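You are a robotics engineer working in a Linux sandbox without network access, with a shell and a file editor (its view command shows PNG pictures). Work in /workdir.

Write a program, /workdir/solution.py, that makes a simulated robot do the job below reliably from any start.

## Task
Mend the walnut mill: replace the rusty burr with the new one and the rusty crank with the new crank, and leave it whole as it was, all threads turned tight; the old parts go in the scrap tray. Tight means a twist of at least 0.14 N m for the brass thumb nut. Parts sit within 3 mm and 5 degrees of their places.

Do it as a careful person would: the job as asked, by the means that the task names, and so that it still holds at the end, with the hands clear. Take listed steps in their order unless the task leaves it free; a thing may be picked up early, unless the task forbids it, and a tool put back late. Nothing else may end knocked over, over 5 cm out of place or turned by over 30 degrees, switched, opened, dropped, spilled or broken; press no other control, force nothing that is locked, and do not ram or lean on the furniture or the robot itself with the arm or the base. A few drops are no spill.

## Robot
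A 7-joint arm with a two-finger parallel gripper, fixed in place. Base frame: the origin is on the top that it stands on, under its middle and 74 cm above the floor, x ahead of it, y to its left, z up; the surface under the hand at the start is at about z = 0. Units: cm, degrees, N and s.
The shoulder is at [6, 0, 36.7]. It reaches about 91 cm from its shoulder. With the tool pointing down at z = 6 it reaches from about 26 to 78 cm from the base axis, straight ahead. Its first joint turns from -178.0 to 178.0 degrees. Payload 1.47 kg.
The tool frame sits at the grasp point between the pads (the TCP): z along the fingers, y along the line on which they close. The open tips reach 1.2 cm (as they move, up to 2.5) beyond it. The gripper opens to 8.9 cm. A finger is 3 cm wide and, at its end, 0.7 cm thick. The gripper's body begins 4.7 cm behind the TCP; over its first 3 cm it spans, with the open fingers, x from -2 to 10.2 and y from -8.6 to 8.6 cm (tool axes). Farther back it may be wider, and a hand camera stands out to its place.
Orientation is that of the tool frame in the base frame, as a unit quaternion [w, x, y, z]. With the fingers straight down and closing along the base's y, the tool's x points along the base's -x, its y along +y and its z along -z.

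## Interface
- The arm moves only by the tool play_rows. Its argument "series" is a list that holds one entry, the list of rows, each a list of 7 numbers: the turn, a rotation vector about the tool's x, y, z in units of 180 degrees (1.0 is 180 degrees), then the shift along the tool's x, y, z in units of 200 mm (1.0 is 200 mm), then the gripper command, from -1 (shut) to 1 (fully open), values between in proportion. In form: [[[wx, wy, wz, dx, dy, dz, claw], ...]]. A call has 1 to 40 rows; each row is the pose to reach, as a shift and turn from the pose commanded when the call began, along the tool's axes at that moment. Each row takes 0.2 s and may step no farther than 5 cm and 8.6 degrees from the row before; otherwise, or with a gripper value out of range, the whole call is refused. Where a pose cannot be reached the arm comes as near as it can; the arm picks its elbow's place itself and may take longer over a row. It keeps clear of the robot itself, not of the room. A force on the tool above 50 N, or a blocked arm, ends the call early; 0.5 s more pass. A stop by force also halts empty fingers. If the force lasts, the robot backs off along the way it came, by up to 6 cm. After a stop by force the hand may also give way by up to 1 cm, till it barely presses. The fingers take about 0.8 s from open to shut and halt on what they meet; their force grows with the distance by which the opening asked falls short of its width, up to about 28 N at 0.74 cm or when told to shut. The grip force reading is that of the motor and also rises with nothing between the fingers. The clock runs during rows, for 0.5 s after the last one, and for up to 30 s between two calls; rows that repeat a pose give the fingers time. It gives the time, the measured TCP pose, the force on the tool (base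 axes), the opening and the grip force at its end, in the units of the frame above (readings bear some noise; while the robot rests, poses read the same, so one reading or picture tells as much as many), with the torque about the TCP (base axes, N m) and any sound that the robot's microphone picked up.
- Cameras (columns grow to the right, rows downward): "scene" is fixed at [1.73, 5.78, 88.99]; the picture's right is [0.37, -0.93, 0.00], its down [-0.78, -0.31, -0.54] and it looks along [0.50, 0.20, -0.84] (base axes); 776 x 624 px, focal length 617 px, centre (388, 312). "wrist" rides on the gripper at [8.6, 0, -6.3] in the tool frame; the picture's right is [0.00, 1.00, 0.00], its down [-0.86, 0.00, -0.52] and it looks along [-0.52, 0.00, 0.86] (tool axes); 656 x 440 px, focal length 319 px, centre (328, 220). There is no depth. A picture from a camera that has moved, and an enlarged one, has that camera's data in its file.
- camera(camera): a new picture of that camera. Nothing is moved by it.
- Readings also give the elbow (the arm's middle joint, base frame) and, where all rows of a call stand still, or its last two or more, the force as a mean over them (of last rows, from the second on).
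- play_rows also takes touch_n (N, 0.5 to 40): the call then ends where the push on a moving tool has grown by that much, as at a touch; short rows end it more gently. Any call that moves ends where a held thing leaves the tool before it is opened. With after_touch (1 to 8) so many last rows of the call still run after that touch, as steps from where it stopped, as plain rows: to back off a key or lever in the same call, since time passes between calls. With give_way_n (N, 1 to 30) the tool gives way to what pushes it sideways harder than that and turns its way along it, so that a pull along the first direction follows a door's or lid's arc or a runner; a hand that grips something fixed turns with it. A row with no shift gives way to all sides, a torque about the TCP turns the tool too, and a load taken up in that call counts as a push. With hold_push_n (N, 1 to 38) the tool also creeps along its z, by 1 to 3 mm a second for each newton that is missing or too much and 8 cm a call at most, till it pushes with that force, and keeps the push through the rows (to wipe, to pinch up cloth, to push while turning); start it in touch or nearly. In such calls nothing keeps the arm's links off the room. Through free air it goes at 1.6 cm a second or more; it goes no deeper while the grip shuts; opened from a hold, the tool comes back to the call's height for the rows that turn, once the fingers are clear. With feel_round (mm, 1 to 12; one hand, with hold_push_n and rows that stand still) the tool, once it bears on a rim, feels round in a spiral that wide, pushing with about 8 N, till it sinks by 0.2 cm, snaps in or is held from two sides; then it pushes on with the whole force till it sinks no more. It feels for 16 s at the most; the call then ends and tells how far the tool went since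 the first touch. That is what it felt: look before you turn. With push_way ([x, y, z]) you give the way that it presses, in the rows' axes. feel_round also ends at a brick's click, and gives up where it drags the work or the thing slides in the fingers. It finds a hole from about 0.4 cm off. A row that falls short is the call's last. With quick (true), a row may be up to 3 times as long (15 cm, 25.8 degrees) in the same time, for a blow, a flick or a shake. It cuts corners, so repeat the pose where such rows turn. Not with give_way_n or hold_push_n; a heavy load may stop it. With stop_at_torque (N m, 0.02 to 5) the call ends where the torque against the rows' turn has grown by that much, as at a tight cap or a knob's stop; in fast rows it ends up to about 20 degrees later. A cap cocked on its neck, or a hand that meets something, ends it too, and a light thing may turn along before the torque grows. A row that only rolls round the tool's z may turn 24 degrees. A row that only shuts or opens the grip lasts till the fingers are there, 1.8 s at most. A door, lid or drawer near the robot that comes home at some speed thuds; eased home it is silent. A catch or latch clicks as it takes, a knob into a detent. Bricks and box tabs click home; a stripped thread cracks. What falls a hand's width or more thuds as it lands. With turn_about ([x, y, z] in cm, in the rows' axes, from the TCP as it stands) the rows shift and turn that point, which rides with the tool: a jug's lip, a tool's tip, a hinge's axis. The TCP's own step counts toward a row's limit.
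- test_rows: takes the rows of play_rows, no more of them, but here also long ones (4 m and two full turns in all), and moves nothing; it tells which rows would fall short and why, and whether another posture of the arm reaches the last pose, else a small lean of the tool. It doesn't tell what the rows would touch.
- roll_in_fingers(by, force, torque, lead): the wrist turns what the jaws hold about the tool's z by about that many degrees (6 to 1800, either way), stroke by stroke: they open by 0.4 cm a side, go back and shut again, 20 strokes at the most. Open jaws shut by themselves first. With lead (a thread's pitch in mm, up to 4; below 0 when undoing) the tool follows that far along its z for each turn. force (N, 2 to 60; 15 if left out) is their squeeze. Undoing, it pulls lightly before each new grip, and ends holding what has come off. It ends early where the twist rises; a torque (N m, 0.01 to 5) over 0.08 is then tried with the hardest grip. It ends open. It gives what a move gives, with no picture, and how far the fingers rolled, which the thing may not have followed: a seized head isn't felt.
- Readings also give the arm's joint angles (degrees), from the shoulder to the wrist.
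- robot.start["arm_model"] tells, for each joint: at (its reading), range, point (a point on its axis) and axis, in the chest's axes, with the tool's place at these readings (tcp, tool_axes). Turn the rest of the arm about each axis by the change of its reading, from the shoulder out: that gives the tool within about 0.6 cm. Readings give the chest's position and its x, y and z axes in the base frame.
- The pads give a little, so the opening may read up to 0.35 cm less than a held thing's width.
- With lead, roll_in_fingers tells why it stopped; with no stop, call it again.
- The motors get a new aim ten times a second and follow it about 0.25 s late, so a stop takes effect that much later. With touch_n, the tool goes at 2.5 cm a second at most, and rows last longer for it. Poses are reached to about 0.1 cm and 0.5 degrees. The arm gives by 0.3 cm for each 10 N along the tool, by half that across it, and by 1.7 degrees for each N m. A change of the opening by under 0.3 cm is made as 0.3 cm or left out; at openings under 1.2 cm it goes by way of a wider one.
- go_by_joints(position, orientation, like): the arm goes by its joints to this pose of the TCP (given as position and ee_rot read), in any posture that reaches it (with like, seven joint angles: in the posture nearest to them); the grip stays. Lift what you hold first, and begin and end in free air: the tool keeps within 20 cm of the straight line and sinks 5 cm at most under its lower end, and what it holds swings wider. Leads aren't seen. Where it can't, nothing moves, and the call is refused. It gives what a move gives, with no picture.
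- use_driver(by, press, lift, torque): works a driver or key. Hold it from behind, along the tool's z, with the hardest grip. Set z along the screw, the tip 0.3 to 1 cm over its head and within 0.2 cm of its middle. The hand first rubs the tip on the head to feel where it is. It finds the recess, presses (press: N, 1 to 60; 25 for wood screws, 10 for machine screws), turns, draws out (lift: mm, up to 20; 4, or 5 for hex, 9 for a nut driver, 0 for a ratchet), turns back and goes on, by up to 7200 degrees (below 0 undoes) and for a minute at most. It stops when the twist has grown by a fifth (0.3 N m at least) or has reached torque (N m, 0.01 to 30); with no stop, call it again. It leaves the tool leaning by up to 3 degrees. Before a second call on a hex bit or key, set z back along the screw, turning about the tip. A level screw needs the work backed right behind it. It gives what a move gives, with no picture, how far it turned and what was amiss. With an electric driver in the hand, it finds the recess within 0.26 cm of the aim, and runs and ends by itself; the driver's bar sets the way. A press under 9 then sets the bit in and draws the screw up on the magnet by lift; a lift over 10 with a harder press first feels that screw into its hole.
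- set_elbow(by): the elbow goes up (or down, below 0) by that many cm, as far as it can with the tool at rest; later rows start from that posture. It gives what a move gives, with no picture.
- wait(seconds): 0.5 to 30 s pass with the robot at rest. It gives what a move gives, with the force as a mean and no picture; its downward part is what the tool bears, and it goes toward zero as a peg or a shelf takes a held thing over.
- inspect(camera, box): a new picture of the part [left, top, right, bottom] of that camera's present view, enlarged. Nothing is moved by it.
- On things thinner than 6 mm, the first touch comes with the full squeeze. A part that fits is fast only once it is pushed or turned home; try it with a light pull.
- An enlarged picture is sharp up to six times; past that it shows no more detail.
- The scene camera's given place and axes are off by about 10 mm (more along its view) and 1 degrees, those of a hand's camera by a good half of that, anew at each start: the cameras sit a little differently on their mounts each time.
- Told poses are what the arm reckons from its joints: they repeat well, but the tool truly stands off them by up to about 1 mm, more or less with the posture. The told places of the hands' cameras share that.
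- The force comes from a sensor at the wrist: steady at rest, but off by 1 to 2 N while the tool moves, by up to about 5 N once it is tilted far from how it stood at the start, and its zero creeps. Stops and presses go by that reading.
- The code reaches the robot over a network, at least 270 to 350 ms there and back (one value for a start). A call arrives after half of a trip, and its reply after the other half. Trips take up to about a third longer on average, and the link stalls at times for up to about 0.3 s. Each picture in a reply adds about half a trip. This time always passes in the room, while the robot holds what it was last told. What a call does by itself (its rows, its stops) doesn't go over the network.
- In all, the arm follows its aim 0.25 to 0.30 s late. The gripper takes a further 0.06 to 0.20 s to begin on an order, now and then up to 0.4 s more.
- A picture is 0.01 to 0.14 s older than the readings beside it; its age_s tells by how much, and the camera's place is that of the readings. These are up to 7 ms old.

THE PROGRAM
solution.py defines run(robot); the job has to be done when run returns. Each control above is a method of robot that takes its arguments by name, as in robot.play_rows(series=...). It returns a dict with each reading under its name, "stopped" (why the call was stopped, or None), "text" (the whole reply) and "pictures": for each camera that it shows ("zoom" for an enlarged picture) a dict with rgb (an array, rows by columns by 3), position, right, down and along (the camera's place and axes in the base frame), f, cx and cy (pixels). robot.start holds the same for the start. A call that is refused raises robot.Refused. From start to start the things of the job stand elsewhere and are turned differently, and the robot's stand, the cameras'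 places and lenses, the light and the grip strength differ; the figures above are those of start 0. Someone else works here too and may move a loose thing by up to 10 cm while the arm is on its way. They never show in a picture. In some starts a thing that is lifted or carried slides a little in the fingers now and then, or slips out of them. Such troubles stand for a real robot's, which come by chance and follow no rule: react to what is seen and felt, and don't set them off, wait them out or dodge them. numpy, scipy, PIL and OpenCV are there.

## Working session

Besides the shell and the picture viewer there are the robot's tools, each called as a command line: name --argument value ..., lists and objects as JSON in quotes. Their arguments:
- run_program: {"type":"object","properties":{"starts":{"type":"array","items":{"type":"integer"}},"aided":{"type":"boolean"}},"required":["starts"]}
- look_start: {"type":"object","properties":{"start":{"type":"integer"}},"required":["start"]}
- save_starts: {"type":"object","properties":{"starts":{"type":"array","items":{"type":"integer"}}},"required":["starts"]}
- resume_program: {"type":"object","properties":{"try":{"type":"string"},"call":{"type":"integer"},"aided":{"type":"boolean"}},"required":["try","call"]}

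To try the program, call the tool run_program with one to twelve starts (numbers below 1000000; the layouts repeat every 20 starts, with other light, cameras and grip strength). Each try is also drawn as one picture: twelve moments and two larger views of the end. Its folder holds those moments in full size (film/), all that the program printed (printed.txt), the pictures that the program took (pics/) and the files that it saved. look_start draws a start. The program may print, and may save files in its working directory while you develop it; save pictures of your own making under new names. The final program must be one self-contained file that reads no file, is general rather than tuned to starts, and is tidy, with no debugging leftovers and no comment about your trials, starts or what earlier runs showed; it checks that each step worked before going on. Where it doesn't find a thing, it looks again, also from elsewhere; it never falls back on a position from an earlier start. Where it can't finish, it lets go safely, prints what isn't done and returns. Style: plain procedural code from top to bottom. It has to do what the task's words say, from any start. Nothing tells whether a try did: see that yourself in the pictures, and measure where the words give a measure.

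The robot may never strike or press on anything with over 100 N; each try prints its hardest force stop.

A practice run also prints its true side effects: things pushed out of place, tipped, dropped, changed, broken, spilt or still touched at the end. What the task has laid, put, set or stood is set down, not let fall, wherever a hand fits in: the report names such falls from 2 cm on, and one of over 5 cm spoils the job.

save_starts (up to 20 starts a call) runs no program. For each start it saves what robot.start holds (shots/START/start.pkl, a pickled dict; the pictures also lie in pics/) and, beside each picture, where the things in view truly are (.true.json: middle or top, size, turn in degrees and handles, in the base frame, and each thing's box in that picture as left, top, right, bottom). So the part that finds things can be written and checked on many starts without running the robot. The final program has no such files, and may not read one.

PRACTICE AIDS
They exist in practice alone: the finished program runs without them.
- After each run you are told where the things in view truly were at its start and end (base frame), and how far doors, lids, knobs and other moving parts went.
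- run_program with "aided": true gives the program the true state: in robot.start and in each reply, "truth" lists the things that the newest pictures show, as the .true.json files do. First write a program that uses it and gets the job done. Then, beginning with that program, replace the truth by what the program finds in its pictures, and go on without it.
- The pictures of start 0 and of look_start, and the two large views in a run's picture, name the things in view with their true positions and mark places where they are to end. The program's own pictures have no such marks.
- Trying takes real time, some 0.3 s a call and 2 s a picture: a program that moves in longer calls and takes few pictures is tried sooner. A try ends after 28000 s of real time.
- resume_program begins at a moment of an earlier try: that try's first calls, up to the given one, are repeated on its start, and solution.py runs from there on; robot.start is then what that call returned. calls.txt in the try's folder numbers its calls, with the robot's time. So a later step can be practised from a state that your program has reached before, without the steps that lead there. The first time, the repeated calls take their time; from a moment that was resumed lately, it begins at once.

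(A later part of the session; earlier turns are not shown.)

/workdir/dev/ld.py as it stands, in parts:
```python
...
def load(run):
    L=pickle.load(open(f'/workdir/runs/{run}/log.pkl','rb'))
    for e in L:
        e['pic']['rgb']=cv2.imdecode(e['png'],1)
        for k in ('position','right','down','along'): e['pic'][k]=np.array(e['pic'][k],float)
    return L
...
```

```bash
cd /workdir && cat dev/mk.sh dev/sm.sh dev/dbg2.py dev/rs.py dev/e18.py; ls dev
```

```text
cd /workdir && cat dev/p1.py dev/p2.py dev/p4.py dev/p3.py dev/p5.py dev/dbg2.py $1 > solution.py && python3 -c "import ast;ast.parse(open('solution.py').read())"
# summary of runs: sm.sh 050
for d in /workdir/runs/$1_*; do echo "== $(basename $d) $(cat $d/printed.txt | tail -3)"; grep -E "$2" $d/log.txt | cut -c1-150; done


import pickle, copy, sys, traceback
np.set_printoptions(precision=2,suppress=True,linewidth=250)
LOG=[]; TXT=open('log.txt','w'); NCALL=[0]; TRUTH={}
def fmt(a): return '%.2f'%a if isinstance(a,(float,np.floating)) else str(a)
def note(*a):
    print('%d t%.0f'%(NCALL[0],S.reply.get('time_s',0)),*[fmt(x) for x in a],file=TXT,flush=True)
    if a[0] in('STEP','LOST'): save()
def save():
    pickle.dump(LOG,open('log.pkl','wb')); pickle.dump(STATES,open('states.pkl','wb'))
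STATES={}
def state():
    d={k:copy.deepcopy(v) for k,v in vars(S).items() if k not in('robot','room','eye','dbg','reply','views','seen','first_survey')}
    d['eye']={k:v for k,v in vars(S.eye).items() if k!='image'}
    if hasattr(S,'room') and STATES.get('roomid')!=id(S.room): STATES['roomid']=id(S.room); STATES['heights']=(S.room==0).sum(2).astype(np.uint8)
    d['position']=S.reply['position']
    return d
class Proxy:
    def __init__(s,r): s.r=r; s.start=r.start; s.Refused=r.Refused
    def __getattr__(s,n):
        def call(**k):
            if hasattr(S,'eye'): STATES[NCALL[0]]=state()
            out=getattr(s.r,n)(**k); NCALL[0]+=1
            who=[f.name for f in traceback.extract_stack()[-6:-1]]
            if n in('camera','inspect'):
                pic=list(out['pictures'].values())[0]; p,R=pose_of(S.reply)
                LOG.append(dict(name=who[-2],who=who,call=NCALL[0],pic={k:v for k,v in pic.items() if k!='rgb'},png=cv2.imencode('.png',np.asarray(pic['rgb']))[1],truth=out.get('truth'),p=p,R=R,gap=S.reply['finger_gap'],mount=S.mount.copy(),held=copy.deepcopy(vars(S.held)) if S.held else None,wood=getattr(S,'wood',None),places=copy.deepcopy(getattr(S,'places',None))))
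                for t in out.get('truth') or []:
                    o=TRUTH.get(t['name']); key=lambda t:(t.get('centre') or t.get('top'),t['yaw'],t.get('tilt'))
                    if o and key(o)!=key(t): print('      T',NCALL[0],t['name'],*key(t),file=TXT,flush=True)
                    TRUTH[t['name']]=t
                    if S.held and t['name']=={'nut':'brass thumb nut'}.get(S.held.name,S.held.name):
                        q,Q=held_pose(); c={'nut':[0,0,-0.95],'burr':[0,0,-4.35],'crank':[4.05,0,1.15]}[kind_of(S.held.name)]
                        print('      H',NCALL[0],S.held.name,R.T@(np.array(t['centre'])-q-Q@c),'tilt',t.get('tilt'),'exp %.0f'%np.degrees(np.arccos(min(1,Q[2,2]))),'yaw %.0f'%wrap(t['yaw']-bearing(Q[:,0])),file=TXT,flush=True)
            else:
                p,R=pose_of(out) if 'position' in out else (0,np.eye(3))
                print(NCALL[0],n,'/'.join(who[-4:-1]),'t',out.get('time_s'),p,Rotation.from_matrix(R@np.diag([1,-1,-1])).as_euler('ZYX',degrees=True).round(1),'F',out.get('force'),'M',out.get('moment'),'gap',out.get('finger_gap'),np.round(out.get('joint angles',[])).astype(int).tolist(),out['stopped'] or '',file=MOV,flush=True)
                if out['stopped'] and not any(w in out['stopped'] for w in('as was asked','torque')): note('STOPPED',out['stopped'])
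                if 'truth' in s.start and S.held and n=='play_rows' and 'go' in who[-2:] and not out['stopped']: S.reply=out; s.camera(camera='wrist')
            return out
        return call
MOV=open('moves.txt','w')
_run=run
def run(robot):
    try: _run(Proxy(robot))
    finally: save()

def restore(robot):
    import base64,zlib
    opts=pickle.loads(zlib.decompress(base64.b64decode(STATE)))
    d=min(opts,key=lambda d:np.linalg.norm(np.array(d['position'])-robot.start['position']))
    vars(S).update(d); S.robot=Proxy(robot); S.reply=robot.start
    S.eye=types.SimpleNamespace(**d['eye'],image=np.zeros((440,656,3),np.float32))
    S.room=ndimage.distance_transform_edt(np.arange(60)>=d['heights'][...,None])
    NCALL[0]=d['call']
    for k,v in dict(origin={},tumbled={},done=set(),setbacks=0,shifts=0,tried=[]).items(): vars(S).setdefault(k,v)
    if 'first' in d: S.first_survey=[view_of(dict(pic,rgb=cv2.imdecode(jpg,1))) for pic,jpg in d['first']]
# usage: rs.py run:call ...   -> dev/state.py
import sys,pickle,zlib,base64,os,re,types
sys.path.insert(0,'/workdir/dev')
from off import *
out=[]
for a in sys.argv[1:]:
    run,call=a.split(':'); call=int(call); f=f'/workdir/runs/{run}/states.pkl'
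    if os.path.exists(f):
        D=pickle.load(open(f,'rb')); d=D[call]; d['heights']=D['heights']
    else:
        L=load(run); e=[e for e in L if e['call']<=call][-1]; w=[e for e in L if e['pic']['rgb'].shape[0]==440 and e['pic']['f']<400][0]
        eye=view_of(w['pic']); eye.origin,eye.axes=w['R'].T@(eye.origin-w['p']),w['R'].T@eye.axes
        line=[l for l in open(f'/workdir/runs/{run}/moves.txt') if l.startswith(f'{call} ')][0]
        pos,eul=[np.array(x.split(),float) for x in re.findall(r'\[([^\]]*)\]',line)[:2]]
        mill,yaw=e['places']['mill']
        sq=[l for l in open(f'/workdir/runs/{run}/log.txt') if 'burr seated' in l]
        d=dict(eye={k:v for k,v in vars(eye).items() if k!='image'},mount=e['mount'],wood=e['wood'],places=e['places'],mill=mill,yaw=yaw,position=pos,p=pos,R=Rotation.from_euler('ZYX',eul,degrees=True).as_matrix()@np.diag([1,-1,-1]),gap=0,
            held=types.SimpleNamespace(**e['held']) if e['held'] else None,heights=np.zeros((121,121),np.uint8)+(np.arange(121)==0),corner=np.round(at(mill,0))-[60,60,0])
        if sq:
            m=re.search(r'\[([^\]]*)\] (\S+)',sq[0]); d['square']=at(mill,BURR_TOP)+np.array(m[1].split(),float),yaw+float(m[2])
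    if os.environ.get('FIRST'): d['first']=[({k:(v.tolist() if hasattr(v,'tolist') else v) for k,v in e['pic'].items() if k!='rgb'},cv2.imencode('.jpg',e['pic']['rgb'],[1,92,cv2.IMWRITE_JPEG_SAMPLING_FACTOR,cv2.IMWRITE_JPEG_SAMPLING_FACTOR_444])[1]) for e in load(run) if e['name']=='survey'][:6]
    d['call']=call; out.append(d)
open('/workdir/dev/state.py','w').write('\nSTATE=%r\n'%base64.b64encode(zlib.compress(pickle.dumps(out))))

def run(robot):
    restore(robot)
    try:
        name=S.held.name if S.held else {2:'x'}.get(0)
        S.held=None; S.setbacks=1; S.shifts=0
        recover(NAME0 or name,S.p); seat_hopper()
        note('RECOVERED')
        if GO_ON: mend()
        note('DONE')
    except Trouble as e: print(e)
    finally: save()
NAME0='nut'; GO_ON=False
data.py
dbg.py
dbg2.py
drop.py
e1.py
e10.py
e11.py
e12.py
e13.py
e14.py
e15.py
e16.py
e17.py
e18.py
e19.py
e2.py
e20.py
e21.py
e3.py
e4.py
e5.py
e6.py
e7.py
e8.py
e9.py
final.sh
final_v1.py
fl.py
kin.py
ld.py
lib0.py
m0.png
m1.png
mk.sh
mont.py
mounts.pkl
off.py
p1.py
p2.py
p3.py
p3_old1.py
p3_old2.py
p3_old3.py
p4.py
p4_v1.py
p5.py
p5_v1.py
rs.py
sm.sh
state.py
t1.py
t10.py
t11.py
t12.py
t13.py
t14.py
t15.py
t16.py
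t2.py
t3.py
t4.py
t5.py
t6.py
t7.py
t8.py
t9.py
undef.py
```

```bash
cd /workdir/runs/081_start506/pics && python3 -c "
import cv2,numpy as np,json
names=['170_zoom','172_zoom','175_zoom','177_zoom','182_zoom','191_wrist','205_zoom','210_zoom','223_zoom','236_zoom','259_zoom','283_zoom','304_zoom','330_zoom','357_zoom','360_zoom']
ims=[]
for n in names:
    im=cv2.resize(cv2.imread(n+'.png'),(400,268)); j=json.load(open(n+'.json'))
    cv2.putText(im,n+' '+str(np.round(j['position'],0)),(4,16),0,0.5,(0,255,255),1); ims.append(im)
cv2.imwrite('/workdir/dev/m0.png',np.vstack([np.hstack(ims[i:i+4]) for i in range(0,16,4)]))
"
```

```text
(no output)
```

View /workdir/dev/m0.png

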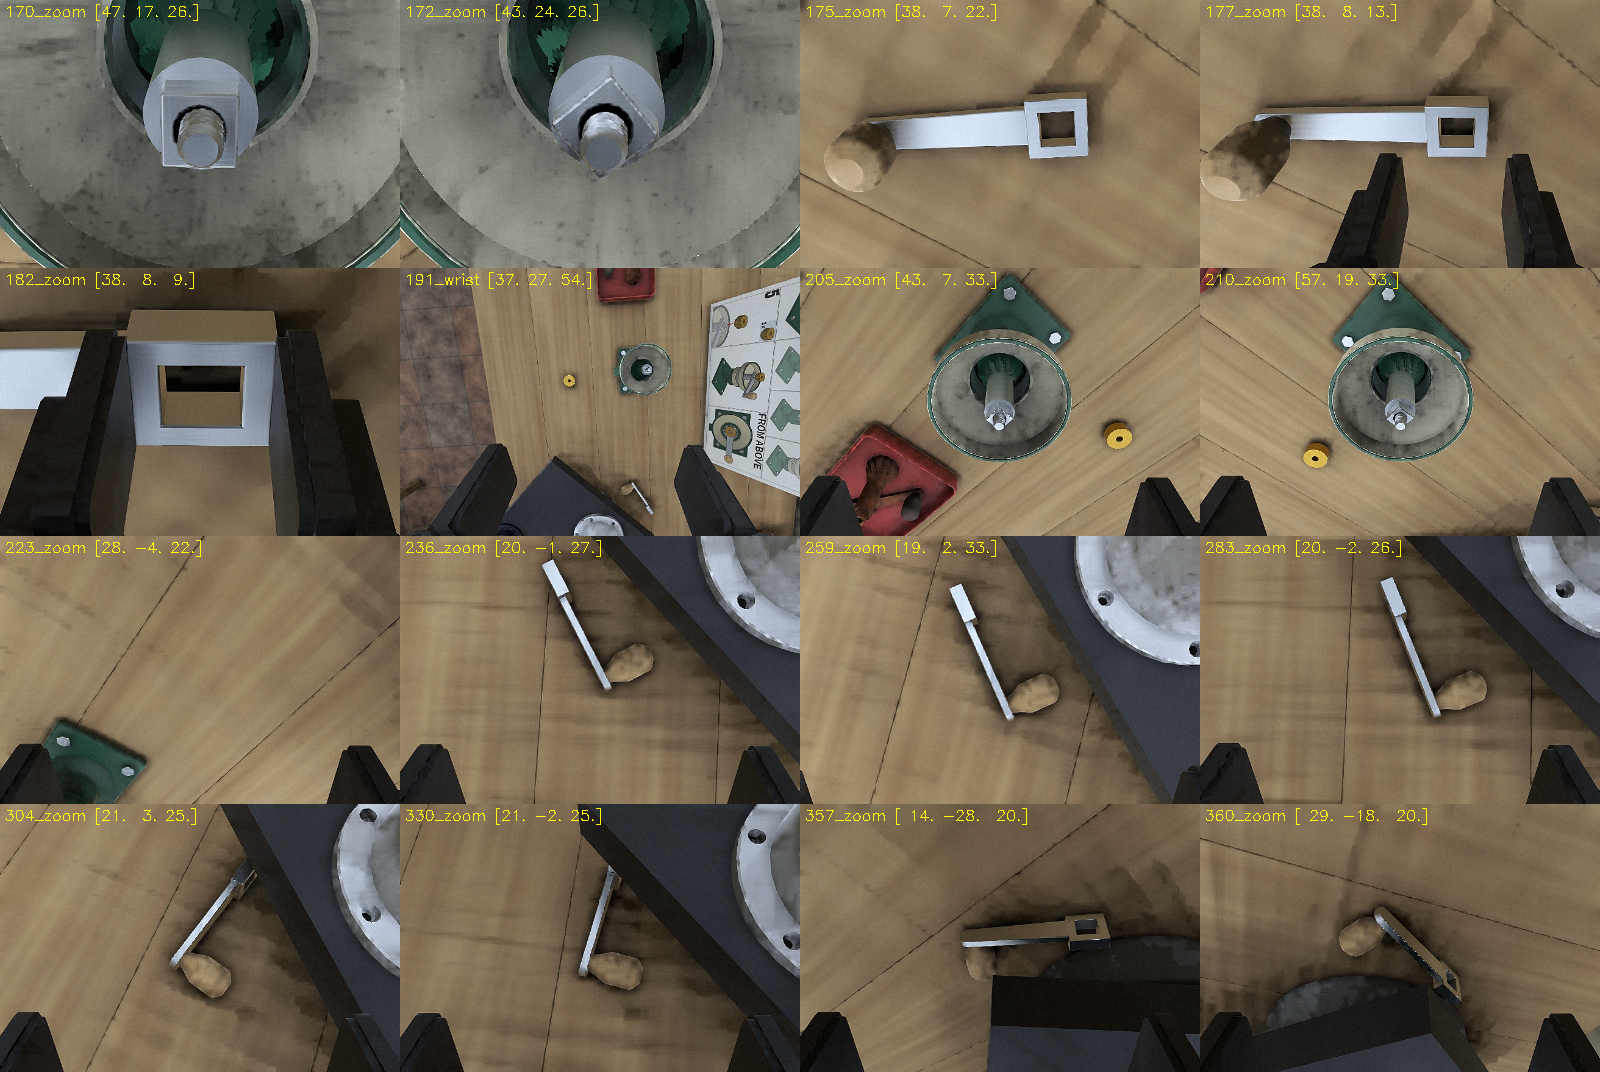

